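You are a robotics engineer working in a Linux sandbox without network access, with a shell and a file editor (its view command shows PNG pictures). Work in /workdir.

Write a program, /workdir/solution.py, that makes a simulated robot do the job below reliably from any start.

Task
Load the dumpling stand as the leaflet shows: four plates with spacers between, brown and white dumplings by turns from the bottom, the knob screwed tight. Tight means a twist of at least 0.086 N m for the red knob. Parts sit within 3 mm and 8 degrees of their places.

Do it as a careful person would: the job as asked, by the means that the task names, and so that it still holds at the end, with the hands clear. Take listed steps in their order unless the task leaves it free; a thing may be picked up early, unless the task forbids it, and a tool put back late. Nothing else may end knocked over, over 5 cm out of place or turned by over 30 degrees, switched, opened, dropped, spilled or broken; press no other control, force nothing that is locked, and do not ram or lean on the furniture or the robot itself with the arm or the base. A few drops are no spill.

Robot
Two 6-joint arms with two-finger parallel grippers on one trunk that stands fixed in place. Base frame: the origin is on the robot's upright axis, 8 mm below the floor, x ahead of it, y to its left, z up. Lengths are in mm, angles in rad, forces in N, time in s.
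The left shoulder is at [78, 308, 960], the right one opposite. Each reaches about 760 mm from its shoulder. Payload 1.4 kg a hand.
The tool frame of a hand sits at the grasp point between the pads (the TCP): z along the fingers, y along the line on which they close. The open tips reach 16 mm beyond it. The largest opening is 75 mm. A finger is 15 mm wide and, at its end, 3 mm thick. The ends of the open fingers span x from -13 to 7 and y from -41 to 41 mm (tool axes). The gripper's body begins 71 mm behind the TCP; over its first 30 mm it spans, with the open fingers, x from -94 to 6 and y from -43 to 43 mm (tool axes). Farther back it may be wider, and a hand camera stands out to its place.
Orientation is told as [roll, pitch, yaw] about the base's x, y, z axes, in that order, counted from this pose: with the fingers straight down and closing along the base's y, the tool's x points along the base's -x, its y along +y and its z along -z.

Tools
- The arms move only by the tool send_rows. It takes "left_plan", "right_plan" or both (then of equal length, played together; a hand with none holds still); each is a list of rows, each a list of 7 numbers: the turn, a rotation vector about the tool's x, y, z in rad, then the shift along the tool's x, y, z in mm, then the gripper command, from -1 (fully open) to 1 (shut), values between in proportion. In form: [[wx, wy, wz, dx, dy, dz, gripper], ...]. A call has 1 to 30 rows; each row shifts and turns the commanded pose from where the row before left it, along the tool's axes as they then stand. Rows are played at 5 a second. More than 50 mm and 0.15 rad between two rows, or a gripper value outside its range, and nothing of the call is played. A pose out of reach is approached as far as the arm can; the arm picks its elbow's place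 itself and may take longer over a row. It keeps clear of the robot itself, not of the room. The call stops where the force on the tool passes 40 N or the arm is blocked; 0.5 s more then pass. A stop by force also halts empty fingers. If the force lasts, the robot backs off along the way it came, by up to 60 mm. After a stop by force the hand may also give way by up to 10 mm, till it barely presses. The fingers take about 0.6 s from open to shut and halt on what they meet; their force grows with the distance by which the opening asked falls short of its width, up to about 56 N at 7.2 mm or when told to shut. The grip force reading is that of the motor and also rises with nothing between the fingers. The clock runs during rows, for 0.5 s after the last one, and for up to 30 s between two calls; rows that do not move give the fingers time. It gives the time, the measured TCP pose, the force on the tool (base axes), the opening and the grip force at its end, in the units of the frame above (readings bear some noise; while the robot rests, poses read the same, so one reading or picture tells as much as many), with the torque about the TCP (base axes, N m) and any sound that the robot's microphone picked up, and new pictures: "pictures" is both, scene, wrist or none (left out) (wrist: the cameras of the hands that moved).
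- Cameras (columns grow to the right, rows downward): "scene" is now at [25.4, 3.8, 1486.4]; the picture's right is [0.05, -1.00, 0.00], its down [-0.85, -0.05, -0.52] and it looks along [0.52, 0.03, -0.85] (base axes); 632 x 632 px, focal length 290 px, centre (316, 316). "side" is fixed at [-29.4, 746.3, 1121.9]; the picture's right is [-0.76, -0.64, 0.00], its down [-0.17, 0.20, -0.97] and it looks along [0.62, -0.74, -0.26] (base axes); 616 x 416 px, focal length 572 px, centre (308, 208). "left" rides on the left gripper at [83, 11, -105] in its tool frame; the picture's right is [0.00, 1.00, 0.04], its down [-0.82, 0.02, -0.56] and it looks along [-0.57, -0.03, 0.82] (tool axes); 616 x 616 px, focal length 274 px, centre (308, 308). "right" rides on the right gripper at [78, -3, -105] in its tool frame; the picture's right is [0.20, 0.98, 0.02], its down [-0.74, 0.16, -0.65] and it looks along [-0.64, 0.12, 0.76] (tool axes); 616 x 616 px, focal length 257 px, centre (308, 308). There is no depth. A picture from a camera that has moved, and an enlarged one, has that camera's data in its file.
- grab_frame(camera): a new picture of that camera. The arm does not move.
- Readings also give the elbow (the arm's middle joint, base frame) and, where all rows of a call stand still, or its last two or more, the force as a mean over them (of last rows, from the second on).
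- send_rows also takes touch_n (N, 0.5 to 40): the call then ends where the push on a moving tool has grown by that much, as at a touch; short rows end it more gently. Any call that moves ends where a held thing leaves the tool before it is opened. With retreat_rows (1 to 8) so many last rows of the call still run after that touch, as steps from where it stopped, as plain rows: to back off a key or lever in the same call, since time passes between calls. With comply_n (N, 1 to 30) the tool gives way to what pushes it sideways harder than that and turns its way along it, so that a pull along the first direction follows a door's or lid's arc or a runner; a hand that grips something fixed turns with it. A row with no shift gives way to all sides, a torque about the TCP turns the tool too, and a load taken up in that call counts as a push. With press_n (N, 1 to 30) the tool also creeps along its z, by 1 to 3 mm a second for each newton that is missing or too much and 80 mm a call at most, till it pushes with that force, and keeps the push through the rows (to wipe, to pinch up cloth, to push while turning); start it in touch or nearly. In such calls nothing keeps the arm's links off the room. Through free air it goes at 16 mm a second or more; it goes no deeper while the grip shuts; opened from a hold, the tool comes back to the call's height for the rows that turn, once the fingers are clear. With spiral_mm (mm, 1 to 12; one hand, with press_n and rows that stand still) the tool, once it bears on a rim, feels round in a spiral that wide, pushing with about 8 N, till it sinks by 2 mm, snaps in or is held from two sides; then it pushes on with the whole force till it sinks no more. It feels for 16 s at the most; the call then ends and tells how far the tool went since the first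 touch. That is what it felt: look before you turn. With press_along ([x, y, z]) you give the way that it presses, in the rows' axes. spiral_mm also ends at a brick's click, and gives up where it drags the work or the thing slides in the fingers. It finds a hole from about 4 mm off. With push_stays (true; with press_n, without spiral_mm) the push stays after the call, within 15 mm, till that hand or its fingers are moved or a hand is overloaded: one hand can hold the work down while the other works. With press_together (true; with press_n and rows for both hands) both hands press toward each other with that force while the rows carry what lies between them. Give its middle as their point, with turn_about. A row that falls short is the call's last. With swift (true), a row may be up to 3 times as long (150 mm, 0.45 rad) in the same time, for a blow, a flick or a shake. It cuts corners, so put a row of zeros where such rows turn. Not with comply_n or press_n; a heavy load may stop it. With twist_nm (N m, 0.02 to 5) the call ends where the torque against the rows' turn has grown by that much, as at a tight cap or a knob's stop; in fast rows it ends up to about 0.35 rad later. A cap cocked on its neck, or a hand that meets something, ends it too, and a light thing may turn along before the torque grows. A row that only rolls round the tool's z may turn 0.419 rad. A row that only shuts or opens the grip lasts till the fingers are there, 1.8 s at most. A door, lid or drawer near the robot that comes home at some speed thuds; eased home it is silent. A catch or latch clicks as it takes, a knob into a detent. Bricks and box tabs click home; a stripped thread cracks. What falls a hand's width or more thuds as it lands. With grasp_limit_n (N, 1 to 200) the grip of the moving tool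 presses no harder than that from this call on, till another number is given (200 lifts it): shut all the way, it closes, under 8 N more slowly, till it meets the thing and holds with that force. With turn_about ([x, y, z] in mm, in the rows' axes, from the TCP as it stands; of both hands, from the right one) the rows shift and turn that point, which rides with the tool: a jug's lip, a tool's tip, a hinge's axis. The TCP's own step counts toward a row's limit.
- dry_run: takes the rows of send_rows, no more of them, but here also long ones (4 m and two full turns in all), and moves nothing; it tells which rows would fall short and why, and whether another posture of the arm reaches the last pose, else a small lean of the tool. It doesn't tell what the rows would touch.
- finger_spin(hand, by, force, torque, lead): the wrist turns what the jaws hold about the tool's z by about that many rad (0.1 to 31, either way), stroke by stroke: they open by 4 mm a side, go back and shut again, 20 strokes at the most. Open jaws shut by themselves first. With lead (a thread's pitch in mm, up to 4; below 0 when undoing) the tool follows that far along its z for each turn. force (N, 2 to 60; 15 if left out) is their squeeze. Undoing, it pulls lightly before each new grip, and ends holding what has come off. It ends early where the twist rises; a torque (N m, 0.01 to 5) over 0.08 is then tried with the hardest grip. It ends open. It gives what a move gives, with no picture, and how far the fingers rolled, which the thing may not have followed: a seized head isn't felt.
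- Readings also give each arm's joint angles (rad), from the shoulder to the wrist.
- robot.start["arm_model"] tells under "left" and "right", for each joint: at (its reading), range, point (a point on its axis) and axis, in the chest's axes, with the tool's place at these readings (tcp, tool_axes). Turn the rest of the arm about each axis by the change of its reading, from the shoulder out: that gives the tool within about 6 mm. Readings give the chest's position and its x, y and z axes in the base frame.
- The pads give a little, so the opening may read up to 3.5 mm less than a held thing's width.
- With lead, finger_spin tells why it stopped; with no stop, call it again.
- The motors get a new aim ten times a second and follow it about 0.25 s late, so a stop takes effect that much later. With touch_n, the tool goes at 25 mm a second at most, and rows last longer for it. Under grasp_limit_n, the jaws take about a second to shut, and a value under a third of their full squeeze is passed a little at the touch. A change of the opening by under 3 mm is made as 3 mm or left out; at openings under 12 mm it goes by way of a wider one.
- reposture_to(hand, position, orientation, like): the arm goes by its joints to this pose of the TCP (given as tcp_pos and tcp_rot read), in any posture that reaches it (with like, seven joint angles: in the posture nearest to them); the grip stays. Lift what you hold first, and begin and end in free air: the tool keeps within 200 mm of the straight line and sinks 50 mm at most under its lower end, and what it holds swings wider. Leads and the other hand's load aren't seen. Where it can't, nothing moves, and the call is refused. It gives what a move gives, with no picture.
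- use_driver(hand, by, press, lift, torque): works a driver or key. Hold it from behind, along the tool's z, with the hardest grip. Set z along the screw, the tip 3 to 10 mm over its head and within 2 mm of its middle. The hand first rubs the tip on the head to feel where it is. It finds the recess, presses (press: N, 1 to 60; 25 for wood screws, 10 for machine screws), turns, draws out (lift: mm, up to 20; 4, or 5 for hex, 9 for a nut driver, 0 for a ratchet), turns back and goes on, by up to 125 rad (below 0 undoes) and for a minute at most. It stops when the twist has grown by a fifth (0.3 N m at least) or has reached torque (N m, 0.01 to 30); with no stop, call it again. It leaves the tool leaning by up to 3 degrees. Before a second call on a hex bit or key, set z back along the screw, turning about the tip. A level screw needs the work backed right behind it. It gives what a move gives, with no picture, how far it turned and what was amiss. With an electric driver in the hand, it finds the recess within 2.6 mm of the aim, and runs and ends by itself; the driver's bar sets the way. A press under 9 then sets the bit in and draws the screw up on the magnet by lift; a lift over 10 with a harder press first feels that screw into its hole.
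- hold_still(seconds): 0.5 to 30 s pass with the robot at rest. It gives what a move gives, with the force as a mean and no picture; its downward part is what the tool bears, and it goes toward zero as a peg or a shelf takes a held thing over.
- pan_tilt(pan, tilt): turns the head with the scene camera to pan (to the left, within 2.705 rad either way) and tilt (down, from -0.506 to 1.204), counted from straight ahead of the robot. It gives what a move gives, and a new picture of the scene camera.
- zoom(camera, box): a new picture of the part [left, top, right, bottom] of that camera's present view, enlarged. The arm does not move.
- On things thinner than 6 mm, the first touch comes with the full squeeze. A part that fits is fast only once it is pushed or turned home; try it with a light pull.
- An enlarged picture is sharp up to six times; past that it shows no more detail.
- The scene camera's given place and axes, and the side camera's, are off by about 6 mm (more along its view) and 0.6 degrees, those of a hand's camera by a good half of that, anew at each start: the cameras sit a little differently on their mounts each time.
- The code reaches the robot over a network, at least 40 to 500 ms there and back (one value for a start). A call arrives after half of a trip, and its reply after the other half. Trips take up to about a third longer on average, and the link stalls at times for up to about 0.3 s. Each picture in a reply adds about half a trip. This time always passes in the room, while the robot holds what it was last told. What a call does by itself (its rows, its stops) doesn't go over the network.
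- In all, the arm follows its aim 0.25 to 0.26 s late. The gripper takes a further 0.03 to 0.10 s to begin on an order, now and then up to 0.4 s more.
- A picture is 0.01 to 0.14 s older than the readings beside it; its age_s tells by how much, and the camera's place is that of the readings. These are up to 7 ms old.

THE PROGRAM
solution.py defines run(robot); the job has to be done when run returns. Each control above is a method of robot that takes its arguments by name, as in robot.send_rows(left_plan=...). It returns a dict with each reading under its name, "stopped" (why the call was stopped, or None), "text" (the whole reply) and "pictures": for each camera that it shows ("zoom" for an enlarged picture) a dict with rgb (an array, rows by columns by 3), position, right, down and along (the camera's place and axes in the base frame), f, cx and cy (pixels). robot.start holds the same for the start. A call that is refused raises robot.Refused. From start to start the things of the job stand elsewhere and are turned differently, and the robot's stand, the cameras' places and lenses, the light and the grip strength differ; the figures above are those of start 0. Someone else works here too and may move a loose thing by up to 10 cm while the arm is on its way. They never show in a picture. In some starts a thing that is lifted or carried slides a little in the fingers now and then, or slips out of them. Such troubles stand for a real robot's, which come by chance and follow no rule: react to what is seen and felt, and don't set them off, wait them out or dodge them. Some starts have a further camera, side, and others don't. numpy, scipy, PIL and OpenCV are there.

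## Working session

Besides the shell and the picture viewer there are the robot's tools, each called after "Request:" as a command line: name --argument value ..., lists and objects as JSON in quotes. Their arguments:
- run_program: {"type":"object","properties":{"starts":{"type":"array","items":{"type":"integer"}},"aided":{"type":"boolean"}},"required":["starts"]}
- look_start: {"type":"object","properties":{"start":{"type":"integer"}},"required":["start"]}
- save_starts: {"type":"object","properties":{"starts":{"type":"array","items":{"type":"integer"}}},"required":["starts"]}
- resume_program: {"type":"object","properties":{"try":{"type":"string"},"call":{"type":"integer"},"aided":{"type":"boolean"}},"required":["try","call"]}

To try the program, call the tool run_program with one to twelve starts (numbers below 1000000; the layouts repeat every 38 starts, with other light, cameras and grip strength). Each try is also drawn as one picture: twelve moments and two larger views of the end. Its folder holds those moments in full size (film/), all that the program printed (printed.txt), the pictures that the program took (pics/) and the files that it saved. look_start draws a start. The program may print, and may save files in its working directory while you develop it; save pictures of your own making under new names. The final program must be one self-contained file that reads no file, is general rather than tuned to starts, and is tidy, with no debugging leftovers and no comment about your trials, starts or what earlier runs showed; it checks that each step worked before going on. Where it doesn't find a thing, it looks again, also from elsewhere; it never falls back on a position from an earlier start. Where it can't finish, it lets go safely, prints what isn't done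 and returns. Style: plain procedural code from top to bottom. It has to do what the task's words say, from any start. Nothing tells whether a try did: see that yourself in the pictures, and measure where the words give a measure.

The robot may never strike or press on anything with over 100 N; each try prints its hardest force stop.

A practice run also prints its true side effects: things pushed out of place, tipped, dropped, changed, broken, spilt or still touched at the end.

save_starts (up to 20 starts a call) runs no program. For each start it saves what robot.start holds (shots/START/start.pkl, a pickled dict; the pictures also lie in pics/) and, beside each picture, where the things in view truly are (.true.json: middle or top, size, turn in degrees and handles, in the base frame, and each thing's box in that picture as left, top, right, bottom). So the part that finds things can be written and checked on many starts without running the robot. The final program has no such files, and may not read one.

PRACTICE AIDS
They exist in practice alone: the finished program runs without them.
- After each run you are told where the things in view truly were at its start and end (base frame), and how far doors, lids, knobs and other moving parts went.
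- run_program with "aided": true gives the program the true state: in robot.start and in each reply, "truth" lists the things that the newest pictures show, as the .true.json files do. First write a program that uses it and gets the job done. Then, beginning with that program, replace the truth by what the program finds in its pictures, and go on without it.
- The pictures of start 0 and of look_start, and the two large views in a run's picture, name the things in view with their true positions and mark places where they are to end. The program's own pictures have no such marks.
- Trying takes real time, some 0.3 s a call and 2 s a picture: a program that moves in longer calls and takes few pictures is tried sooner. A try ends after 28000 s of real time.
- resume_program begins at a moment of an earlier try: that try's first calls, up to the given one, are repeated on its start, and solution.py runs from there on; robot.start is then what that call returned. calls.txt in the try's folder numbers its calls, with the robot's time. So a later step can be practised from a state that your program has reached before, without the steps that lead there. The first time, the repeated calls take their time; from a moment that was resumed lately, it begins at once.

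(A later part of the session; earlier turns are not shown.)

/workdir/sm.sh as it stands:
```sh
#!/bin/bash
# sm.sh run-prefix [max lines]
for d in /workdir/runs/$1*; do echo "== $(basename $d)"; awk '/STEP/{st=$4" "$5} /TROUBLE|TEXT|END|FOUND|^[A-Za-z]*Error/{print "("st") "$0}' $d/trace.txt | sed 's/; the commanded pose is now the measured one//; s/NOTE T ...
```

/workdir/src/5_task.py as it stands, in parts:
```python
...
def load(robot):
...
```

```bash
cd /workdir && cat src/3_vision.py
```

```text
# ---------------------------------------------------------------- seeing

def outline(kind, eye, step):
    """Points and tangents of the edges that a full-size part shows to an eye given in its frame."""
    points, tangents = [], []
    for centre, profile in PROFILES[kind]:
        e = eye - centre
        away, facing = norm(e[:2]), bearing(e)
        slopes = np.diff(np.array(profile)[:, :2], axis=0)
        for i, (r, z, mark) in enumerate(profile[:-1]):
            if mark and (mark < 3 or e[2] > .3 * away):
                a = np.linspace(0, 2 * np.pi, int(np.clip(2 * np.pi * r / step, 16, 120)), endpoint=False)
                below, above = (dz * (away * np.cos(a) - r) > dr * (e[2] - z) for dr, dz in slopes[i - 1:i + 1])
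                shows = (below ^ above, below | above, below & above)[mark - 1]
                if mark == 3 and slopes[i - 1, 1] < 0:
                    t = slopes[i - 1, 1] / (z - e[2])
                    shows &= abs((1 - t) * r * np.exp(1j * a) + t * away) < profile[i - 1][0] - 1
                a = facing + a[shows]
                points.append(centre + np.c_[r * np.cos(a), r * np.sin(a), z + 0 * a])
                tangents.append(np.c_[-np.sin(a), np.cos(a), 0 * a])
            dr, dz = slopes[i]
            if dz > .5 and abs(r + dr * (e[2] - z) / dz) < away:
                n = max(1, int(np.hypot(dr, dz) / step))
                t = (np.arange(n) + .5) / n
                for a in facing + np.array([1, -1]) * np.arccos((r + dr * (e[2] - z) / dz) / away):
                    points.append(centre + np.c_[(r + t * dr) * np.cos(a), (r + t * dr) * np.sin(a), z + t * dz])
                    tangents.append(np.tile([dr * np.cos(a), dr * np.sin(a), dz], (n, 1)) / np.hypot(dr, dz))
    points, tangents = np.vstack(points), np.vstack(tangents)
    own = {'plate': SOLIDS['plate'][1:2], 'knob': SOLIDS['knob'], 'stand': SOLIDS['stand'][1:]}.get(kind, [])
    free = ~hidden(eye, points, [(np.eye(4), body) for body in own], -1)
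    return points[free], tangents[free]


def hidden(eye, points, bodies, margin):
    """Which of the points are hidden from the eye by the bodies, each given with its inverse pose."""
    result = np.zeros(len(points), bool)
    for back, body in bodies:
        start = apply(back, eye)
        rays = apply(back, points) - start
        nearest = np.clip(rays @ (body['centre'] - start) / (rays ** 2).sum(1), 0, 1)
        near = norm(start + nearest[:, None] * rays - body['centre'], axis=1) < body['reach'] + margin
        if near.any():
            rate = rays[near] @ body['planes'][:, :3].T + 1e-9
            t = (margin - body['planes'] @ np.r_[start, 1]) / rate
            result[near] |= np.where(rate < 0, t, 0).max(1) < np.where(rate > 0, t, 1).min(1)
    return result


def project(picture, points):
    return [picture['cx'], picture['cy']] + picture['f'] * points[..., :2] / np.maximum(points[..., 2:], 1)


def sample(image, pixels):
    return cv2.remap(image, np.clip(pixels - .5, -9, 2000).astype(np.float32), None, cv2.INTER_LINEAR)


def normals(picture, T, points, tangents):
    pixels = project(picture, apply(T, points))
    along = project(picture, apply(T, points + .01 * tangents)) - pixels
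    return pixels, along[:, ::-1] * [-1, 1] / (norm(along, axis=1, keepdims=True) + 1e-12)


def edge_score(picture, pixels, across, blur):
    """How well each column of pixels lies on edges that run the right way."""
    if blur not in picture:
        gx, gy = (cv2.Sobel(picture['smooth'], cv2.CV_32F, i, 1 - i) / 8 for i in (1, 0))
        xx, xy, yy = (gx * gx).sum(2), (gx * gy).sum(2), (gy * gy).sum(2)
        picture[blur] = cv2.GaussianBlur(np.dstack([xx - yy, 2 * xy]) / (xx + yy + 40)[..., None], (0, 0), blur)
    way = np.c_[across[:, 0] ** 2 - across[:, 1] ** 2, 2 * across.prod(1)]
    return np.einsum('nkc,nc->k', sample(picture[blur], pixels), way) / len(way)


def nearest_edges(picture, pixels, across, reach):
    """The distance across the outline to the picture's edge at each pixel, and that edge's strength."""
    k = np.arange(-np.ceil(reach) - 1, np.ceil(reach) + 1.01, .5)
    line = pixels[:, None] + k[:, None] * across[:, None]
    along = (across[:, ::-1] * [1, -1])[:, None]
    colours = sum(sample(picture['smooth'], line + side * along) for side in (-1.5, 0, 1.5)) / 3
    g = norm(colours[:, 2:] - colours[:, :-2], axis=2)
    k = k[2:-2]
    peaks = (g[:, 1:-1] >= g[:, :-2]) & (g[:, 1:-1] > g[:, 2:])
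    j = (peaks * np.sqrt(g[:, 1:-1]) * np.exp(-.5 * (k / reach) ** 2)).argmax(1)
    before, peak, after = (g[np.arange(len(j)), j + i] for i in range(3))
    return k[j] + .25 * (before - after) / np.minimum(before - 2 * peak + after, -1e-6), peak * peaks.any(1)


def blockers(picture, part):
    bodies = [(inv(sized(where(other))), body) for other in known_parts() if other is not part
              for body in SOLIDS[other['kind']]]
    return bodies + picture['arms']


def match(picture, part):
    """Fits a part's outline. Gives the shares of it on edges and in view, how far it had to move, and the fit."""
    camera, kind, scale = picture['camera'], part['kind'], MODEL['scale']
    T = inv(where(camera)) @ where(part)
    size = picture['rgb'].shape[1::-1]
    pixel = norm(apply(T, [0, 0, HEIGHT[kind] / 2])) / picture['f']
    squash = np.eye(3)
    if kind == 'dumpling' and part['state'] == 'held':
        squash -= (1 - part['on']['gap'] / 2 / RADIUS[kind] / scale) * np.outer(*[part['pose'][1, :3]] * 2)
    eye = inv(squash) @ inv(T)[:3, 3] / scale
    points, tangents = np.array(outline(kind, eye, np.clip(2 * pixel, 1, 3))) @ squash
    ahead = apply(sized(T), points)
    pixels = project(picture, ahead)
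    seen = (pixels > 6).all(1) & (pixels < np.subtract(size, 6)).all(1) & (ahead[:, 2] > 30)
    if seen.sum() > 12:
        seen[seen] = ~hidden(where(camera)[:3, 3], apply(where(camera), ahead[seen]), blockers(picture, part), 1)
    if seen.sum() <= 12 or seen.mean() < .12 or RADIUS[kind] < 5 * pixel:
        return 0, 0, 0, None
    points, tangents = points[seen], tangents[seen]

    # The variables: the part's pose against the camera, the common scale, and a swelling of this outline alone.
    G = np.vstack([sensitivity(part) - adjoint(inv(T)) @ sensitivity(camera), np.eye(1, UNKNOWNS),
                   np.zeros(UNKNOWNS)])
    noise = np.hypot(ROUGHNESS[kind], .3 * pixel)
    own = np.r_[[.6 * noise] * 3, [.5 * noise / max(RADIUS[kind], HEIGHT[kind])] * 3, 1e-4,
                .003 + .7 * noise / RADIUS[kind]]
    prior = G @ MODEL['cov'] @ G.T + np.diag(own ** 2)
    swell = points - [0, 0, MIDDLE[kind]]
    flow = np.dstack([np.tile(axis, (len(points), 1)) for axis in np.eye(3)]
                     + [np.cross(axis, scale * points) for axis in np.eye(3)] + [points, swell])

    def predict(step):
        moved = T @ motion(step)
        shape = (scale + step[6]) * points + step[7] * swell
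        pixels, across = normals(picture, moved, shape, tangents)
        v, dv = apply(moved, shape)[..., None], moved[:3, :3] @ flow
        slope = picture['f'] * (dv[:, :2] - v[:, :2] * dv[:, 2:] / v[:, 2:]) / v[:, 2:]
        return pixels, across, slope, np.einsum('nc,nck->nk', across, slope)

    step = np.zeros(8)
    pixels, across, slope, A = predict(step)
    spread = np.sqrt(((A @ prior) * A).sum(1).mean())
    root, best, width = np.linalg.cholesky(prior), np.zeros(8), 1.7
    while width * spread > 1.5:
        draws = best + width * np.vstack([np.zeros(8), RNG.normal(size=(500, 8))])
        few = slice(None, None, len(points) // 120 + 1)
        moved = pixels[few, None] + (slope[few] @ root @ (draws - best).T).transpose(0, 2, 1)
        score = edge_score(picture, moved, across[few], 3 if width * spread > 6 else 1.5)
        best = draws[(score - .003 * (draws ** 2).sum(1)).argmax()]
        step, width = root @ best, width / 3
        pixels, across, slope, A = predict(step)
    sigma = noise / pixel
    for reach in np.array([4, 3, 2.5, 2, 1.5]) + 1.5 * sigma:
        offsets, strength = nearest_edges(picture, pixels, across, reach)
        offsets = np.clip(offsets, -2 * reach, 2 * reach)
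        target, miss = offsets + A @ step, offsets
        for _ in range(3):
            weight = (strength > 4) / (1 + (3 * miss / reach) ** 2) ** 2 / sigma ** 2
            weight *= min(.5, np.sqrt(3 / len(points)))
            information = A.T @ (A * weight[:, None])
            step = np.linalg.solve(inv(prior) + information, A.T @ (weight * target))
            miss = target - A @ step
        pixels, across, slope, A = predict(step)
    quality = np.mean((abs(miss) < .5 + 1.2 * sigma) & (strength > 6))
    surprise = step @ np.linalg.solve(prior, step)
    trace('fit', picture, part, pixels, quality, surprise, seen.mean(), spread, step)
    return quality * (surprise < 30), seen.mean(), surprise, (G, prior, information, step)


def fit(picture, part):
    """Refines the model by a part's outline, and notes whether the picture bears the part out."""
    quality, share, _, result = match(picture, part)
    if quality >= .55:
        absorb(*result)
        part.update(seen=True, doubts=0)
    elif quality < .42 and share > .6:
        part['doubts'] += 1
    return quality >= .55


def seek(picture, node, moves, group):
    """Makes that one of the moves of a node with which a group of parts fits the picture best."""
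    start, scores = node['pose'], []
    for move in moves:
        node['pose'] = start @ move
        quality, share, surprise = np.array([match(picture, part)[:3] for part in group]).T
        weights = share * [RADIUS[part['kind']] for part in group]
        scores.append(quality * np.exp(-surprise / 60) @ weights / (weights.sum() + 5))
    node['pose'] = start @ moves[np.argmax(scores)]
    trace('seek', node, scores)


def prepare(name, picture):
    arms = [(inv(where(arm['on']) @ arm['frames'][joint]), body) for side, arm in ARMS.items()
            for joint, body in arm_solids(side, arm['gap'])[:3 if side == name else None]]
    return dict(picture, camera=CAMERAS[name], arms=arms,
                smooth=cv2.GaussianBlur(picture['rgb'].astype(np.float32), (0, 0), .8))


def orient(picture):
    """Finds roughly how a camera on an arm that is not yet calibrated is turned."""
    camera = picture['camera']
    rays, across = [], []
    for part in known_parts():
        T = sized(inv(where(camera)) @ where(part))
        points, tangents = outline(part['kind'], inv(T)[:3, 3], 8)
        rays.append(apply(T, points)[::2])
        across.append(normals(picture, T, points, tangents)[1][::2])
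    rays, across = np.vstack(rays), np.vstack(across)
    free = ~hidden(where(camera)[:3, 3], apply(where(camera), rays), picture['arms'], 3)
    best = np.zeros(3)
    for blur, step, n in ((3, .014, 11), (1.5, .005, 3)):
        turns = best + step * np.array(list(itertools.product(range(-n, n + 1), repeat=3)))
        scores = [edge_score(picture, project(picture, (rays[free] @ Rotation.from_rotvec(some).as_matrix())
                                              .transpose(1, 0, 2)), across[free], blur)
                  for some in np.array_split(turns, 20)]
        best = turns[np.concatenate(scores).argmax()]
    G = sensitivity(camera)[3:]
    absorb(G, G @ MODEL['cov'] @ G.T, np.eye(3) / .015 ** 2, best)


def study(picture):
    """Fits all known parts in a picture, the large and near ones first."""
    G = sensitivity(picture['camera'])[3:]
    if np.trace(G @ MODEL['cov'] @ G.T) > .045 ** 2:
        orient(picture)
    eye = where(picture['camera'])[:3, 3]
    for part in sorted(known_parts(), key=lambda p: norm(where(p)[:3, 3] - eye) / RADIUS[p['kind']]):
        fit(picture, part)
    trace('look', picture)


def colour_mask(picture, colour):
    r, g, b = np.moveaxis(picture['smooth'] + 5, 2, 0)
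    light = np.percentile(g, 90)
    return {'red': (r > 2 * g) & (r > 1.8 * b),
            'black': (np.maximum(r, g) < .45 * light) & (r < 1.35 * g) & (g < 1.3 * r),
            'brown': (r > 1.15 * g) & (r < 2.2 * g) & (g < .7 * light),
            'white': (g > .6 * light) & (b > .6 * r) & (g < 1.2 * r),
            'green': (g > 1.2 * r) & (g > 1.4 * b)}[colour].astype(np.float32)


def on_board(picture, pixels, height):
    """Where the rays through the pixels pass that height over the board, in the board's frame."""
    T = inv(where(MODEL['board'])) @ where(picture['camera'])
    rays = np.c_[(pixels - [picture['cx'], picture['cy']]) / picture['f'], np.ones(len(pixels))] @ T[:3, :3].T
    return T[:3, 3] + rays * (height - T[2, 3]) / rays[:, 2:]


def resting_poses(kind):
    """The ways in which a full-size part can lie, with its middle over the origin."""
    if kind == 'plate':
        return [turn(2, a * DEG) for a in range(0, 120, 8)]
    if kind == 'stand':
        return [np.eye(4)]
    floor, height, tip = {'knob': (0, 14.8, 80), 'spacer': (0, 9, 90), 'dumpling': (TRAY_FLOOR, 20, 125)}[kind]
    return [shift(0, 0, floor)] + [shift(0, 0, height) @ turn(2, a * DEG) @ turn(1, tip * DEG)
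                                   @ shift(0, 0, -MIDDLE[kind]) for a in range(0, 360, 20)]


def pose_scores(picture, spots, T, points, tangents, blur):
    view = inv(where(picture['camera'])) @ where(MODEL['board'])
    across = normals(picture, view @ shift(*spots.mean(0)) @ T, points, tangents)[1]
    rays = apply(view @ T, points)[:, None]
    return np.concatenate([edge_score(picture, project(picture, rays + some @ view[:3, :3].T), across, blur)
                           for some in np.array_split(spots, len(spots) // 4000 + 1)])


def candidates(picture, kind, colour, floor, farthest):
    """Places in a picture where such a part may lie on a floor: (score, pose on the board, picture)."""
    eye = (inv(where(MODEL['board'])) @ where(picture['camera']))[:3, 3]
    rows, columns = np.mgrid[:picture['rgb'].shape[0]:2, :picture['rgb'].shape[1]:2]
    spots = on_board(picture, np.c_[columns.ravel(), rows.ravel()] + .5, floor + MIDDLE[kind]) - [0, 0, MIDDLE[kind]]
    sizes = [1]
    if colour == 'steel':
        sizes = [.94, .98, 1.02, 1.06]
        rim = rings([(RADIUS[kind], MIDDLE[kind])])
        likely = np.max([pose_scores(picture, spots, sized(np.eye(4)), size * rim, np.cross([0, 0, .02], rim), 1.5)
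                         for size in sizes], axis=0).reshape(rows.shape) > .22
    else:
        mask = colour_mask(picture, colour)
        width = RADIUS[kind] * picture['f'] / np.median(norm(spots - eye, axis=1))
        inner, outer = (cv2.GaussianBlur(mask, (0, 0), k * width)[::2, ::2] for k in (.5, 2))
        likely = (inner > .6) & (inner - outer > .15)
    within = norm(spots[:, :2] - on_rod(0)[:2], axis=1) < 62 if floor else spots[:, 0] < farthest
    likely &= (within & (spots[:, 0] > 170) & (abs(spots[:, 1]) < 750)).reshape(rows.shape)
    count, labels = cv2.connectedComponents(cv2.dilate(likely.astype(np.uint8), np.ones((3, 3))))
    found = []
    for label in range(1, count):
        near = spots[labels.ravel() == label]
        tries = []
        for rest, size in itertools.product(resting_poses(kind), sizes):
            points, tangents = outline(kind, apply(inv(rest), eye - near.mean(0)), 2 + RADIUS[kind] / 10)
            scores = pose_scores(picture, near, sized(rest), size * points, tangents, 1.5)
            tries.append((scores.max() - .03 * lean_of(rest), shift(*near[scores.argmax()]) @ rest, picture))
            if len(tries) >= len(sizes) and max(t[0] for t in tries) < .12:
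                break
        found.append(max(tries, key=lambda t: t[0]))
    return found


def find_missing(pictures):
    """Looks for the missing parts on the board, and for small ones also on the top plate."""
    for kind, colour in dict.fromkeys((part['kind'], part['colour']) for part in parts(state='missing')):
        floors = [0] + [plate['pose'][2, 3] + 4 for plate in tiers()[-1:] if kind != 'plate']
        farthest = max(part['home'][0] + 115 if 'home' in part else 830
                       for part in parts(kind=kind, state='missing') + [MODEL['stand']])
        found = [entry for picture in pictures for floor in floors
                 for entry in candidates(picture, kind, colour, floor, farthest)]
        for score, pose, picture in sorted(found, key=lambda entry: -entry[0]):
            wanted = parts(kind=kind, colour=colour, state='missing')
            if not wanted or score < .2:
                break
            part = wanted[0]
            rest = [3, 3, 3, .08, .08, .15] if kind == 'dumpling' or 'home' in part else [3, 3, .2, .003, .003, .15]
            attach(part, MODEL['board'], pose, np.abs(adjoint(inv(pose) * [1, 1, 1, 0])) @ rest)
            taken = [(middle(other), RADIUS[other['kind']]) for other in known_parts()]
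            taken += [(point, 8) for point in MODEL['vacant'] if picture['camera'] is CAMERAS['scene']]
            apart = all(norm(middle(part) - point) > 1.4 * min(RADIUS[kind], radius, 20) for point, radius in taken)
            if apart and fit(picture, part):
                part['state'] = 'loose'
                part.setdefault('home', np.r_[middle(part)[:2], TRAY_FLOOR * (kind == 'dumpling')])
            trace('candidate', part, score, apart)


def find_tray(pictures):
    """Points on the rim of the tray, whose green lining lies round the dumplings."""
    green = []
    for picture in pictures:
        mask = cv2.morphologyEx(colour_mask(picture, 'green'), cv2.MORPH_OPEN, np.ones((5, 5)))
        green.append(on_board(picture, np.argwhere(mask)[::5, ::-1], 8)[:, :2])
    green = np.vstack(green)
    dumplings = [middle(part)[:2] for part in parts(kind='dumpling', state='loose')]
    green = green[norm(green - np.median(dumplings, axis=0), axis=1) < 260] if dumplings else []
    if len(green) > 500:
        centre, size, angle = cv2.minAreaRect(green.astype(np.float32))
        corners = cv2.boxPoints((centre, np.add(size, 8), angle))
        rim = np.vstack([np.linspace(a, b, 50) for a, b in zip(corners, np.roll(corners, 1, 0))])
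        MODEL['tray'] = np.c_[rim, np.full(len(rim), TRAY_RIM)]
```

```bash
cd /workdir && cat src/1_geometry.py; cat dev.py ed.py
```

```text
"""Loads the dumpling stand: plate, three dumplings and spacer, tier by tier, then screws the knob on.

Cameras, arms and parts are nodes of one model with a common covariance. Every picture refines it by
fitting the parts' outlines, which also calibrates the arms. Lengths are in mm, angles in rad.
"""
import itertools

import cv2
import numpy as np
from scipy.spatial import ConvexHull, cKDTree
from scipy.spatial.transform import Rotation

DEG = np.pi / 180
SIDE = {'left': 1, 'right': -1}
OTHER = {'left': 'right', 'right': 'left'}
RNG = np.random.default_rng(0)
norm = np.linalg.norm
inv = np.linalg.inv


# ---------------------------------------------------------------- poses and kinematics

JOINT_AXES = (2, 1, 1, 1, 2, 0)
LINKS = ((20, 0, 0), (0, 0, 264), (245, 0, 60), (74, 0, 0), (0, 0, 0), (166.3, 0, -44))
JOINT_LIMITS = np.array([1.7, 1.5, 3.05, 1.536, 1.536, 2.06])
GEAR_PLAY = .0035
DOWN = np.diag([-1., 1, -1, 1])


def motion(v):
    """The pose given by a shift and a rotation vector."""
    T = np.eye(4)
    T[:3, :3] = cv2.Rodrigues(np.array(v[3:6], float))[0]
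    T[:3, 3] = v[:3]
    return T


def vector(T):
    return np.r_[T[:3, 3], cv2.Rodrigues(T[:3, :3].copy())[0].ravel()]


def shift(x, y, z):
    return np.array([[1, 0, 0, x], [0, 1, 0, y], [0, 0, 1, z], [0, 0, 0, 1.]])


def turn(axis, angle):
    T = np.eye(4)
    i, j = (axis + 1) % 3, (axis + 2) % 3
    T[i, i] = T[j, j] = np.cos(angle)
    T[j, i] = np.sin(angle)
    T[i, j] = -T[j, i]
    return T


def apply(T, points):
    return np.asarray(points) @ T[:3, :3].T + T[:3, 3]


def adjoint(T):
    x, y, z = T[:3, 3]
    A = np.zeros((6, 6))
    A[:3, :3] = A[3:, 3:] = T[:3, :3]
    A[:3, 3:] = np.array([[0, -z, y], [z, 0, -x], [-y, x, 0]]) @ T[:3, :3]
    return A


def wrap(angle, period=2 * np.pi):
    return (angle + period / 2) % period - period / 2


def bearing(v):
    return np.arctan2(v[1], v[0])


def lean_of(T):
    return np.arccos(np.clip(T[2, 2], -1, 1))


def raised(T, height):
    return shift(0, 0, height) @ T


def attitude(heading, tilt):
    """A hand whose fingers close level and are tilted from straight down toward the heading."""
    return turn(2, heading) @ turn(1, -tilt) @ DOWN


def between(A, B, step, angle=0.12):
    """Poses along the straight way from A to B, without A."""
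    v = vector(inv(A) @ B)
    n = int(max(norm(v[:3]) / step, norm(v[3:]) / angle)) + 1
    return [A @ motion(v * k / n) for k in range(1, n + 1)]


def arm_base(side):
    return shift(60, 300 * SIDE[side], 960)


def chain(q):
    """The frames of the six joints and of the tool, in the arm's base."""
    T = np.eye(4)
    frames = []
    for axis, angle, link in zip(JOINT_AXES, q - [0, 0, np.pi / 2, 0, 0, 0], LINKS):
        frames.append(T @ turn(axis, angle))
        T = frames[-1] @ shift(*link)
    return frames + [T @ turn(1, np.pi / 2)]


def jacobian(frames):
    back = inv(frames[6])
    return np.array([adjoint(back @ F)[:, 3 + axis] for F, axis in zip(frames, JOINT_AXES)]).T


def solve(T):
    """The joint angles for a tool pose in the arm's base, and how far the arm is from full stretch."""
    wrist = apply(T, [-44, 0, -166.3])
    swing = bearing(wrist)
    R = turn(2, -swing) @ T
    yaw = np.arcsin(np.clip(R[1, 2], -1, 1))
    pitch = np.arctan2(-R[0, 2], -R[2, 2]) + np.pi / 2
    rest = turn(2, -yaw) @ turn(1, -pitch) @ R
    roll = np.arctan2(rest[2, 1], rest[1, 1])
    out, up = norm(wrist[:2]) - 20 - 74 * np.cos(pitch), wrist[2] + 74 * np.sin(pitch)
    upper, fore, span = 264, np.hypot(245, 60), np.hypot(out, up)
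    bend = np.arccos(np.clip((span ** 2 - upper ** 2 - fore ** 2) / (2 * upper * fore), -1, 1))
    shoulder = np.arctan2(out, up) - np.arctan2(fore * np.sin(bend), upper + fore * np.cos(bend))
    elbow = bend + np.arctan2(60, 245)
    nod = pitch + np.pi / 2 - shoulder - elbow
    return np.array([swing, shoulder, elbow, nod, yaw, roll]), (upper + fore - span) / 120


def gravity_torques(frames):
    torques = np.zeros(6)
    origins = np.array([F[:3, 3] for F in frames[:6]])
    axes = np.array([F[:3, axis] for F, axis in zip(frames, JOINT_AXES)])
    for joint, mass, centre in ((1, 1.3, (0, 0, 132)), (2, .95, (122, 0, 30)), (3, .83, (70, 0, 30)),
                                (5, .6, (81, 0, 0))):
        lever = apply(frames[joint], centre) - origins
        torques[:joint + 1] += (9.81e-3 * mass * (lever[:, 0] * axes[:, 1] - lever[:, 1] * axes[:, 0]))[:joint + 1]
    return torques


# ---------------------------------------------------------------- shapes at full size

ROD_TOP, COLLAR_TOP, WELL_RING, WELL_FLOOR, TRAY_FLOOR, TRAY_RIM = 195, 15.6, 40, 2.8, 4, 14
HEIGHT = {'stand': ROD_TOP, 'plate': 24, 'spacer': 22, 'knob': 42.2, 'dumpling': 36.6}
RADIUS = {'stand': 56.5, 'plate': 69, 'spacer': 9, 'knob': 15.5, 'dumpling': 18}
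MIDDLE = {'stand': 6, 'plate': 11, 'spacer': 11, 'knob': 23, 'dumpling': 14}
ROUGHNESS = {'stand': .15, 'plate': .2, 'spacer': .15, 'knob': .45, 'dumpling': .55}
WELLS = [turn(2, k * 120 * DEG) @ shift(WELL_RING, 0, 0) for k in range(3)]

# Turned profiles as (radius, height, mark). A ring marked 1 shows as a silhouette, 2 as a ridge, 3 as a groove.
BUN = [(0, 0, 0), (13, 0, 1), (16.1, 3.1, 1), (17.8, 8.3, 1), (18, 14.5, 1), (15.5, 20.7, 1), (10.5, 27, 1),
       (4.4, 32.1, 1), (1.4, 36.6, 1), (0, 36.6, 0)]
PROFILES = {
    'stand': [((0, 0, 0), [(0, 0, 0), (56.5, 0, 1), (56.5, 6.3, 2), (13, 8.5, 3), (11.1, 15.6, 2), (4, 15.6, 0),
                           (4, 191, 1), (2, 195, 1), (0, 195, 0)])],
    'plate': [((0, 0, 0), [(0, 10, 0), (69, 10, 0), (69, 11, 2), (9, 11, 0), (9, 23.7, 2), (4.6, 24, 2),
                           (4.6, 23.9, 0)])]
    + [(well[:3, 3], [(26, 11, 0), (24, 11, 2), (15, WELL_FLOOR, 3), (0, WELL_FLOOR, 0)]) for well in WELLS],
    'spacer': [((0, 0, 0), [(0, 0, 0), (9, .3, 1), (9, 21.7, 2), (4.6, 22, 2), (4.6, 21.9, 0)])],
    'knob': [((0, 0, 0), [(0, 0, 0), (11, 0, 1), (11, 23, 0), (15.5, 26, 1), (15.5, 38.7, 1), (12.2, 42.2, 1),
                          (0, 42.2, 0)])],
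    'dumpling': [((0, 0, 0), BUN)],
}


def rings(profile):
    """Points on circles round the z axis."""
    return np.array([(r * np.cos(a), r * np.sin(a), z) for r, z, *_ in profile
                     for a in np.linspace(0, 2 * np.pi, int(8 + r / 2), endpoint=False)])


def solid(points):
    """A convex body: its corners, its face planes and a ball round it."""
    points = np.array(points, float)
    hull = ConvexHull(points)
    centre = (points.min(0) + points.max(0)) / 2
    return {'corners': points[hull.vertices], 'planes': np.unique(hull.equations.round(3), axis=0),
            'centre': centre, 'reach': norm(points - centre, axis=1).max()}


def box(xs, ys, zs):
    return solid(list(itertools.product(xs, ys, zs)))


def cylinder(r, low, high):
    return solid(rings([(r, low), (r, high)]))


SOLIDS = {
    'stand': [cylinder(56.5, 0, 6.3), cylinder(11.5, 0, COLLAR_TOP), cylinder(4, 0, 193)],
    'plate': [cylinder(69, 9.5, 11), cylinder(9, 0, 24)]
    + [solid(apply(well, rings([(16, 2), (24, 10)]))) for well in WELLS],
    'spacer': [cylinder(9, 0, 22)],
    'knob': [cylinder(11, 0, 26), solid(rings([(11, 23), (15.5, 26), (15.5, 38.7), (12.2, 42.2)]))],
    'dumpling': [solid(rings([(13, 0), (18, 7), (17.5, 17), (1, 36.6)]))],
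}
SKINS = {
    'stand': rings([(56.5, 6.3), (35, 7), (12, COLLAR_TOP)] + [(4, z) for z in range(27, ROD_TOP + 1, 8)]),
    'plate': np.vstack([rings([(69, 11), (9, 18), (9, 24)])] + [apply(well, rings([(24, 11)])) for well in WELLS]),
    'spacer': rings([(9, 8), (9, 15), (9, 22)]),
    'knob': rings([(11, 0), (11, 12), (15.5, 26), (15.5, 38.7), (12, 42.2)]),
    'dumpling': rings(BUN[1:-1]),
}

# The hand in the tool frame. A finger is given as (x, z, thickness).
FINGER = [(7, 16, 3), (-5, 16, 3), (7, -50, 27), (7, -65, 27), (-91, -50, 25), (-93, -65, 27)]
HAND = [box((-93, 6), (-45, 45), (-65, -90)), box((-75, -13), (-31, 31), (-90, -200)),
        box((-20, 80), (-12, 12), (-110, -130))]
WRIST = box((-30, 104), (-36, 36), (-30, 75))
FOREARM = box((0, 245), (-36, 36), (25, 95))
import numpy as np, pickle, cv2, time, sys
np.set_printoptions(precision=2,suppress=True,linewidth=200)
import glob
for f in sorted(glob.glob('/workdir/src/[1-8]_*.py')): exec(compile(open(f).read(),f,'exec'))
TR=[]
def trace(*a): TR.append(a)
def overlay(pic):
    im=pic['rgb'].copy()
    for t in TR:
        if t[0]=='fit' and t[1] is pic:
            ok=t[4]>=.55 and t[5]<=30
            for u in t[3]: cv2.circle(im,tuple(int(v) for v in np.clip((u-.5)*16,-1e5,1e5)),10,(0,255,255) if ok else (255,0,255),-1,cv2.LINE_AA,4)
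    return im
def grid(ims,cols,sz,fn='pics/m.png'):
    ims=[cv2.resize(i,(sz,sz),interpolation=cv2.INTER_AREA) for i in ims]
    while len(ims)%cols: ims.append(ims[0]*0)
    cv2.imwrite(fn,np.vstack([np.hstack(ims[i:i+cols]) for i in range(0,len(ims),cols)])[...,::-1])
NAMES={'stand foot':('stand','steel'),'steamer plate':('plate','steel'),'brown dumpling':('dumpling','brown'),'white dumpling':('dumpling','white'),'black spacer':('spacer','black')}
def compare(truth):
    E=[]
    for t in truth:
        k,c=NAMES[t['name']]
        d=[apply(sized(where(p)),[0,0,HEIGHT[k]/2])-t['centre'] for p in parts(kind=k,colour=c) if p['state']!='missing']
        E.append(min(d,key=norm) if d else np.full(3,999))
    return np.array(E)
def aligned(truth):
    E=compare(truth); P=np.array([t['centre'] for t in truth]); P=P-P.mean(0); E=E-E.mean(0)
    w=np.cross([0,0,1],P); E=E-w*(E*w).sum()/(w*w).sum(); k=(E*P).sum()/(P*P).sum()
    return E-k*P,k
def restore(fn):
    m, n, p, l, a, c, _ = pickle.load(open(fn, 'rb')); MODEL.update(m); NODES[:] = n; PARTS[:] = p; LOADED[:] = l; ARMS.update(a); CAMERAS.update(c)
def why(around,T):
    o=[]
    for k in range(len(around['bodies'])):
        o.append(round(float(clearance(dict(around,bodies=around['bodies'][k:k+1]),T)),1))
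    q,m=joints_for(around['side'],T)
    return o,q.round(2),round(float(m),2)
G='/workdir/src/1_geometry.py'; M='/workdir/src/2_model.py'; V='/workdir/src/3_vision.py'; O='/workdir/src/4_motion.py'; K='/workdir/src/5_task.py'; D='/workdir/src/9_dev.py'
def sub(f,a,b):
    s=open(f).read(); assert s.count(a)==1,(f,a,s.count(a)); open(f,'w').write(s.replace(a,b))
def redef(f,name,new):
    import re
    s=open(f).read(); a=s.index('\ndef '+name+'(')+1; m=re.search(r'\n\n\n\S',s[a:]); b=a+m.start()+1 if m else len(s)
    open(f,'w').write(s[:a]+new.lstrip('\n')+s[b:] if new else s[:a]+s[b+2:])
```

```bash
cd /workdir && ls runs/017_start15 | grep -v -E '^(o|c)[0-9]+' ; ls runs/017_start15/film; head -c 1500 runs/017_start15/printed.txt; for f in runs/017_start15/*.txt runs/017_start15/*.json; do echo $f; wc $f; done; python3 - <<'E'
import pickle
L=pickle.load(open('/workdir/runs/017_start15/log.pkl','rb'))
print(L[0][2]['truth'][:3])
keys=set()
for n,(name,kw,r) in enumerate(L):
    for t in r.get('truth') or []:
        keys|=set(t)
print(keys)
print(set(t['name'] for _,_,r in L for t in r.get('truth') or []))
print(L[5][2].keys())
E
```

```text
calls.txt
film
film.png
log.pkl
pics
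printed.txt
solution.py
trace.txt
00_0s.png
01_66s.png
02_109s.png
03_171s.png
04_241s.png
05_378s.png
06_520s.png
07_764s.png
08_894s.png
09_1103s.png
10_1289s.png
11_1574s.png
runs/017_start15/calls.txt
  911  3644 19070 runs/017_start15/calls.txt
runs/017_start15/printed.txt
0 0 0 runs/017_start15/printed.txt
runs/017_start15/trace.txt
  1666  24169 129720 runs/017_start15/trace.txt
runs/017_start15/*.json
[{'name': 'stand foot', 'centre': [594.0, -73.0, 846.0], 'size': [106.0, 103.0, 183.0], 'yaw': 86.0, 'tilt': 0, 'foot_top_z': [754.0, 938.0]}, {'name': 'steamer plate', 'centre': [620.0, 110.0, 765.0], 'size': [128.0, 130.0, 23.0], 'yaw': -101.0, 'tilt': 0, 'foot_top_z': [754.0, 777.0]}, {'name': 'brown dumpling', 'centre': [638.0, -412.0, 776.0], 'size': [34.0, 32.0, 35.0], 'yaw': -132.0, 'tilt': 0, 'foot_top_z': [758.0, 793.0]}]
{'yaw', 'tilt', 'size', 'name', 'centre', 'foot_top_z'}
{'white dumpling', 'stand foot', 'steamer plate', 'brown dumpling', 'black spacer'}
dict_keys(['stopped', 'text', '3.78 times; it has an f, cx and cy of its own', 'truth', 'pictures'])wc: 'runs/017_start15/*.json': No such file or directory
```

```bash
cd /workdir && ./sm.sh 017 12
```

```text
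== 017_start0
(10 plate) [380 662s] TEXT send_rows ['stopped in row 5 (left hand): the held thing left the tool']
(10 plate) [380 662s] ! the left arm was stopped: stopped in row 5 (left hand): the held thing left the tool 
(10 plate) [387 677s] FOUND pl0 0.36 [525. 157. 765.] lean 0.38 0.77
(15 plate) [584 1006s] TEXT send_rows ['stopped in row 6 (left hand): the held thing left the tool']
(15 plate) [584 1006s] ! the left arm was stopped: stopped in row 6 (left hand): the held thing left the tool 
(15 plate) [591 1022s] FOUND pl1 0.33 [717. 285. 765.] lean 0.14 0.70
(20 6) [847 1482s] ! the fingers did not get hold of the knob 
(20 []) [1100 1955s] END 20 cpu 149.13
== 017_start1
(20 []) [951 1582s] END 20 cpu 140.25
== 017_start13
(0 []) [6 8s] FOUND kn17 0.46 [ 427. -118.  751.] lean 80.08 1.00
(3 dumpling) [153 281s] TEXT send_rows ['stopped in row 6 (right hand): the held thing left the tool']
(3 dumpling) [153 281s] ! the right arm was stopped: stopped in row 6 (right hand): the held thing left the tool 
(3 dumpling) [160 297s] FOUND br8 0.43 [ 508. -370.  758.] lean 3.67 0.98
(20 []) [907 1550s] END 20 cpu 128.62
== 017_start15
(20 []) [911 1574s] END 20 cpu 122.22
== 017_start17
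(20 4) [700 1236s] ! the fingers did not get hold of the knob 
(20 []) [834 1513s] END 20 cpu 128.29
== 017_start18
(8 dumpling) [300 509s] ! the dumpling is not where it was 
(8 dumpling) [305 522s] FOUND wh15 0.40 [678.  78. 767.] lean 1.62 0.62
(8 dumpling) [305 522s] FOUND wh16 0.39 [697. 255. 767.] lean 1.81 0.62
(11 dumpling) [401 679s] FOUND wh16 0.75 [ 585. -406.  768.] lean 0.07 0.98
(18 dumpling) [635 1035s] ! the dumpling is not where it was 
(18 dumpling) [640 1047s] FOUND wh15 0.74 [ 588. -328.  768.] lean 0.86 0.99
(20 7) [801 1324s] ! the fingers did not get hold of the knob 
(19 knob) [830 1379s] ! the fingers did not get hold of the knob 
(19 knob) [832 1382s] TEXT send_rows ["right hand out of reach, approached as far as the arm can: row 3 (row 3: the arm can't take that pose from this
(19 knob) [832 1382s] ! the right arm fell short of its aim 
(20 []) [995 1658s] END 20 cpu 135.86
== 017_start2
(1 dumpling) [65 144s] FOUND wh15 0.71 [ 459. -262.  761.] lean 2.78 0.94
(14 spacer) [455 856s] ! no spacer can be reached 
(14 spacer) [462 882s] ! no spacer can be reached 
(14 spacer) [469 906s] ! no spacer can be reached 
(14 spacer) [476 932s] ! no spacer can be reached 
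(14 spacer) [483 956s] ! no spacer can be reached 
(14 spacer) [490 981s] ! no spacer can be reached 
(14 spacer) [497 1006s] ! no spacer can be reached 
(14 spacer) [504 1031s] ! no spacer can be reached 
(14 spacer) [506 1043s] END 14 cpu 81.05
== 017_start3
(4 spacer) [177 332s] ! the spacer is not where it was 
(4 spacer) [182 344s] FOUND sp19 0.58 [548. 172. 754.] lean 0.78 0.96
(7 dumpling) [280 512s] FOUND wh16 0.38 [660. 382. 761.] lean 2.20 0.61
(17 dumpling) [626 1072s] FOUND wh16 0.33 [ 773. -105.  764.] lean 124.52 0.59
(18 dumpling) [679 1164s] ! no dumpling can be reached 
(18 dumpling) [686 1188s] ! no dumpling can be reached 
(18 dumpling) [693 1212s] ! no dumpling can be reached 
(18 dumpling) [700 1236s] ! no dumpling can be reached 
(18 dumpling) [707 1260s] ! no dumpling can be reached 
(18 dumpling) [714 1284s] ! no dumpling can be reached 
(18 dumpling) [721 1308s] ! no dumpling can be reached 
(18 dumpling) [728 1332s] ! no dumpling can be reached 
== 017_start4
(20 []) [881 1424s] END 20 cpu 123.35
== 017_start5
(0 []) [6 10s] FOUND kn17 0.52 [360.  90. 765.] lean 80.03 1.00
(20 []) [881 1587s] END 20 cpu 128.51
== 017_start6
(0 plate) [53 120s] ! the plate does not sit on the stand 
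(0 plate) [58 132s] FOUND st4 0.43 [ 464. -126.  757.] lean 0.12 0.76
(0 plate) [81 215s] TEXT send_rows ['stopped in row 6 (left hand): the held thing left the tool']
(0 plate) [81 215s] ! the left arm was stopped: stopped in row 6 (left hand): the held thing left the tool 
(0 plate) [88 230s] FOUND pl2 0.33 [477.  77. 764.] lean 0.22 0.79
(4 spacer) [254 569s] ! the fingers did not get hold of the spacer 
(4 spacer) [262 588s] FOUND sp18 0.55 [318. -50. 763.] lean 0.16 0.92
(9 spacer) [427 930s] ! no further black spacer is to be seen 
(9 spacer) [444 995s] ! no further black spacer is to be seen 
(9 spacer) [459 1046s] ! no further black spacer is to be seen 
(9 spacer) [474 1098s] ! no further black spacer is to be seen 
(9 spacer) [489 1149s] ! no further black spacer is to be seen 
== 017_start9
(8 dumpling) [284 582s] FOUND wh13 0.71 [ 523. -445.  763.] lean 1.96 0.94
(20 []) [847 1690s] END 20 cpu 123.46
```

```bash
cd /workdir && python3 - <<'E'
import pickle,glob
for s in (0,1,4,5,9,13,17,3,15,18):
    L=pickle.load(open(f'/workdir/runs/017_start{s}/log.pkl','rb'))
    o=[]
    for n,(name,kw,r) in enumerate(L):
        if kw.get('grasp_limit_n')==1.5:
            side='left' if 'left_plan' in kw else 'right'
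            # follow until release
            m=n+1; g=[r[side+'_finger_gap']]; f=[r[side+'_gripper_force']]
            while m<len(L) and not ('grasp_limit_n' in L[m][1] and side+'_plan' in L[m][1]):
                if side+'_finger_gap' in L[m][2]: g.append(L[m][2][side+'_finger_gap']); f.append(L[m][2][side+'_gripper_force'])
                m+=1
            o.append(f"{n}{side[0]}:{g[0]}/{min(g)} f{f[0]}/{max(f)}")
    print(s,' | '.join(o))
E
```

```text
0 89r:29.5/29.5 f3.1/3.7 | 126r:30.2/30.2 f1.3/1.9 | 151r:30.5/30.5 f1.8/2.6 | 249r:29.3/29.3 f2.7/2.9 | 288r:31.4/31.4 f1.3/2.1 | 311r:30.5/30.5 f2.4/2.5 | 447r:29.5/29.5 f3.1/3.6 | 498r:29.5/29.5 f3.0/3.5 | 524r:30.2/30.0 f2.7/2.9 | 648r:29.5/29.5 f3.6/3.6 | 695r:29.5/29.5 f3.1/3.3 | 718r:29.3/29.3 f2.4/2.6
1 66r:30.6/30.6 f2.4/3.0 | 123r:31.6/31.6 f2.3/3.0 | 154r:31.0/31.0 f2.3/2.9 | 238r:30.4/30.4 f3.1/3.5 | 283r:32.2/32.2 f2.0/2.0 | 310r:32.2/32.2 f1.4/1.5 | 399r:30.8/30.8 f3.3/3.7 | 449r:30.8/30.8 f3.5/3.5 | 479r:31.8/31.8 f0.8/1.4 | 560r:30.4/30.4 f2.8/3.4 | 607r:29.2/29.2 f4.3/4.6 | 633r:30.8/30.8 f3.4/3.9
4 68r:30.4/30.2 f1.2/1.5 | 110r:31.0/30.9 f1.6/1.6 | 135r:28.6/28.6 f2.9/3.1 | 226r:28.3/28.3 f3.3/3.9 | 265r:28.5/28.5 f2.2/2.7 | 286r:29.4/29.4 f1.7/2.5 | 369r:28.5/28.5 f2.7/3.7 | 408r:28.5/28.5 f2.9/4.0 | 440r:28.6/28.6 f3.2/3.8 | 527r:29.1/29.1 f3.0/3.0 | 570r:28.5/28.5 f2.2/2.4 | 596r:28.6/28.6 f3.4/3.7
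5 66r:29.3/29.3 f1.7/2.2 | 106r:30.0/30.0 f1.0/1.5 | 129r:30.4/30.4 f1.7/2.0 | 213r:29.6/29.6 f2.5/2.8 | 251r:28.9/28.9 f4.0/4.0 | 286r:28.1/28.1 f2.4/2.8 | 382r:30.0/30.0 f1.2/1.7 | 424r:29.6/29.6 f2.7/2.9 | 450r:28.9/28.9 f3.2/3.7 | 542r:28.1/28.1 f3.5/3.5 | 588r:27.7/27.7 f4.8/5.4 | 616r:28.1/28.1 f3.5/4.0
9 64r:31.3/31.3 f1.7/2.0 | 104r:28.9/28.9 f4.4/4.4 | 127r:31.5/31.5 f1.2/1.9 | 224r:29.7/29.7 f3.2/3.4 | 262r:30.4/30.4 f1.9/2.5 | 297r:31.3/31.3 f1.2/1.7 | 380r:29.2/29.2 f2.7/3.4 | 419r:29.7/29.5 f2.5/3.4 | 445r:29.4/29.2 f3.8/3.8 | 531r:30.6/30.6 f2.6/3.2 | 572r:30.4/30.4 f2.3/2.7 | 596r:30.1/30.1 f3.1/3.1
13 76r:30.5/30.5 f1.8/2.8 | 126r:29.5/29.5 f4.8/5.2 | 152r:29.5/17.5 f3.5/3.5 | 154r:0.0/0.0 f0.0/0.0 | 169r:31.0/31.0 f1.1/2.0 | 263r:30.2/30.2 f3.2/3.2 | 308r:29.5/29.5 f3.6/3.6 | 346r:30.5/30.5 f3.3/3.5 | 428r:33.2/33.2 f1.0/1.3 | 474r:31.2/31.2 f1.8/2.0 | 499r:29.8/29.8 f3.5/4.2 | 588r:33.2/33.2 f1.3/1.7 | 627r:29.8/29.8 f3.6/3.9 | 654r:28.8/28.8 f4.9/5.2
17 82r:30.6/30.4 f3.2/3.2 | 119r:32.9/32.9 f1.1/1.4 | 143r:30.6/30.6 f3.0/3.3 | 225r:30.1/30.1 f2.6/2.6 | 263r:32.9/32.9 f1.2/1.3 | 289r:28.5/28.5 f4.6/5.2 | 374r:28.3/28.3 f5.0/5.6 | 411r:29.4/29.4 f3.4/3.4 | 439r:29.4/29.4 f2.5/3.1 | 529r:30.1/30.1 f3.4/3.8 | 568r:28.8/28.8 f5.2/5.8 | 593r:29.4/29.4 f3.7/4.0
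3 71r:29.7/29.7 f3.3/3.4 | 129r:30.4/30.4 f2.0/2.8 | 160r:29.7/29.7 f2.2/3.0 | 258r:28.8/28.8 f4.0/4.5 | 307r:30.4/30.4 f2.2/2.2 | 341r:29.7/29.7 f3.1/3.5 | 440r:24.3/24.0 f12.9/12.9 | 479r:29.5/29.5 f2.9/3.8 | 507r:30.1/30.1 f2.6/3.0 | 602r:25.9/25.9 f6.6/6.6 | 663r:31.0/31.0 f1.5/2.2
15 72r:28.9/28.9 f2.6/3.4 | 120r:27.7/27.7 f4.9/5.2 | 149r:29.2/29.2 f3.1/3.3 | 240r:28.9/28.5 f3.2/3.5 | 294r:30.0/30.0 f1.1/1.6 | 320r:29.6/29.6 f1.8/1.9 | 414r:29.2/29.2 f3.3/3.3 | 457r:29.2/29.2 f2.9/3.1 | 482r:28.1/28.1 f5.3/5.3 | 570r:28.9/28.9 f3.7/3.8 | 609r:28.9/28.9 f3.2/3.9 | 635r:23.4/23.4 f11.7/11.7
18 97r:30.5/30.5 f3.1/3.5 | 137r:30.8/30.8 f3.4/3.5 | 161r:23.8/23.8 f13.1/13.1 | 245r:31.4/31.4 f1.4/2.2 | 283r:30.8/30.5 f2.5/3.6 | 314r:30.2/30.2 f2.8/3.4 | 412r:30.5/30.5 f2.2/3.3 | 456r:30.2/30.2 f3.3/3.3 | 480r:30.5/30.5 f3.3/3.3 | 573r:30.8/30.5 f3.1/3.9 | 616r:30.5/30.5 f2.9/3.6 | 650r:30.2/30.2 f3.0/3.7
```

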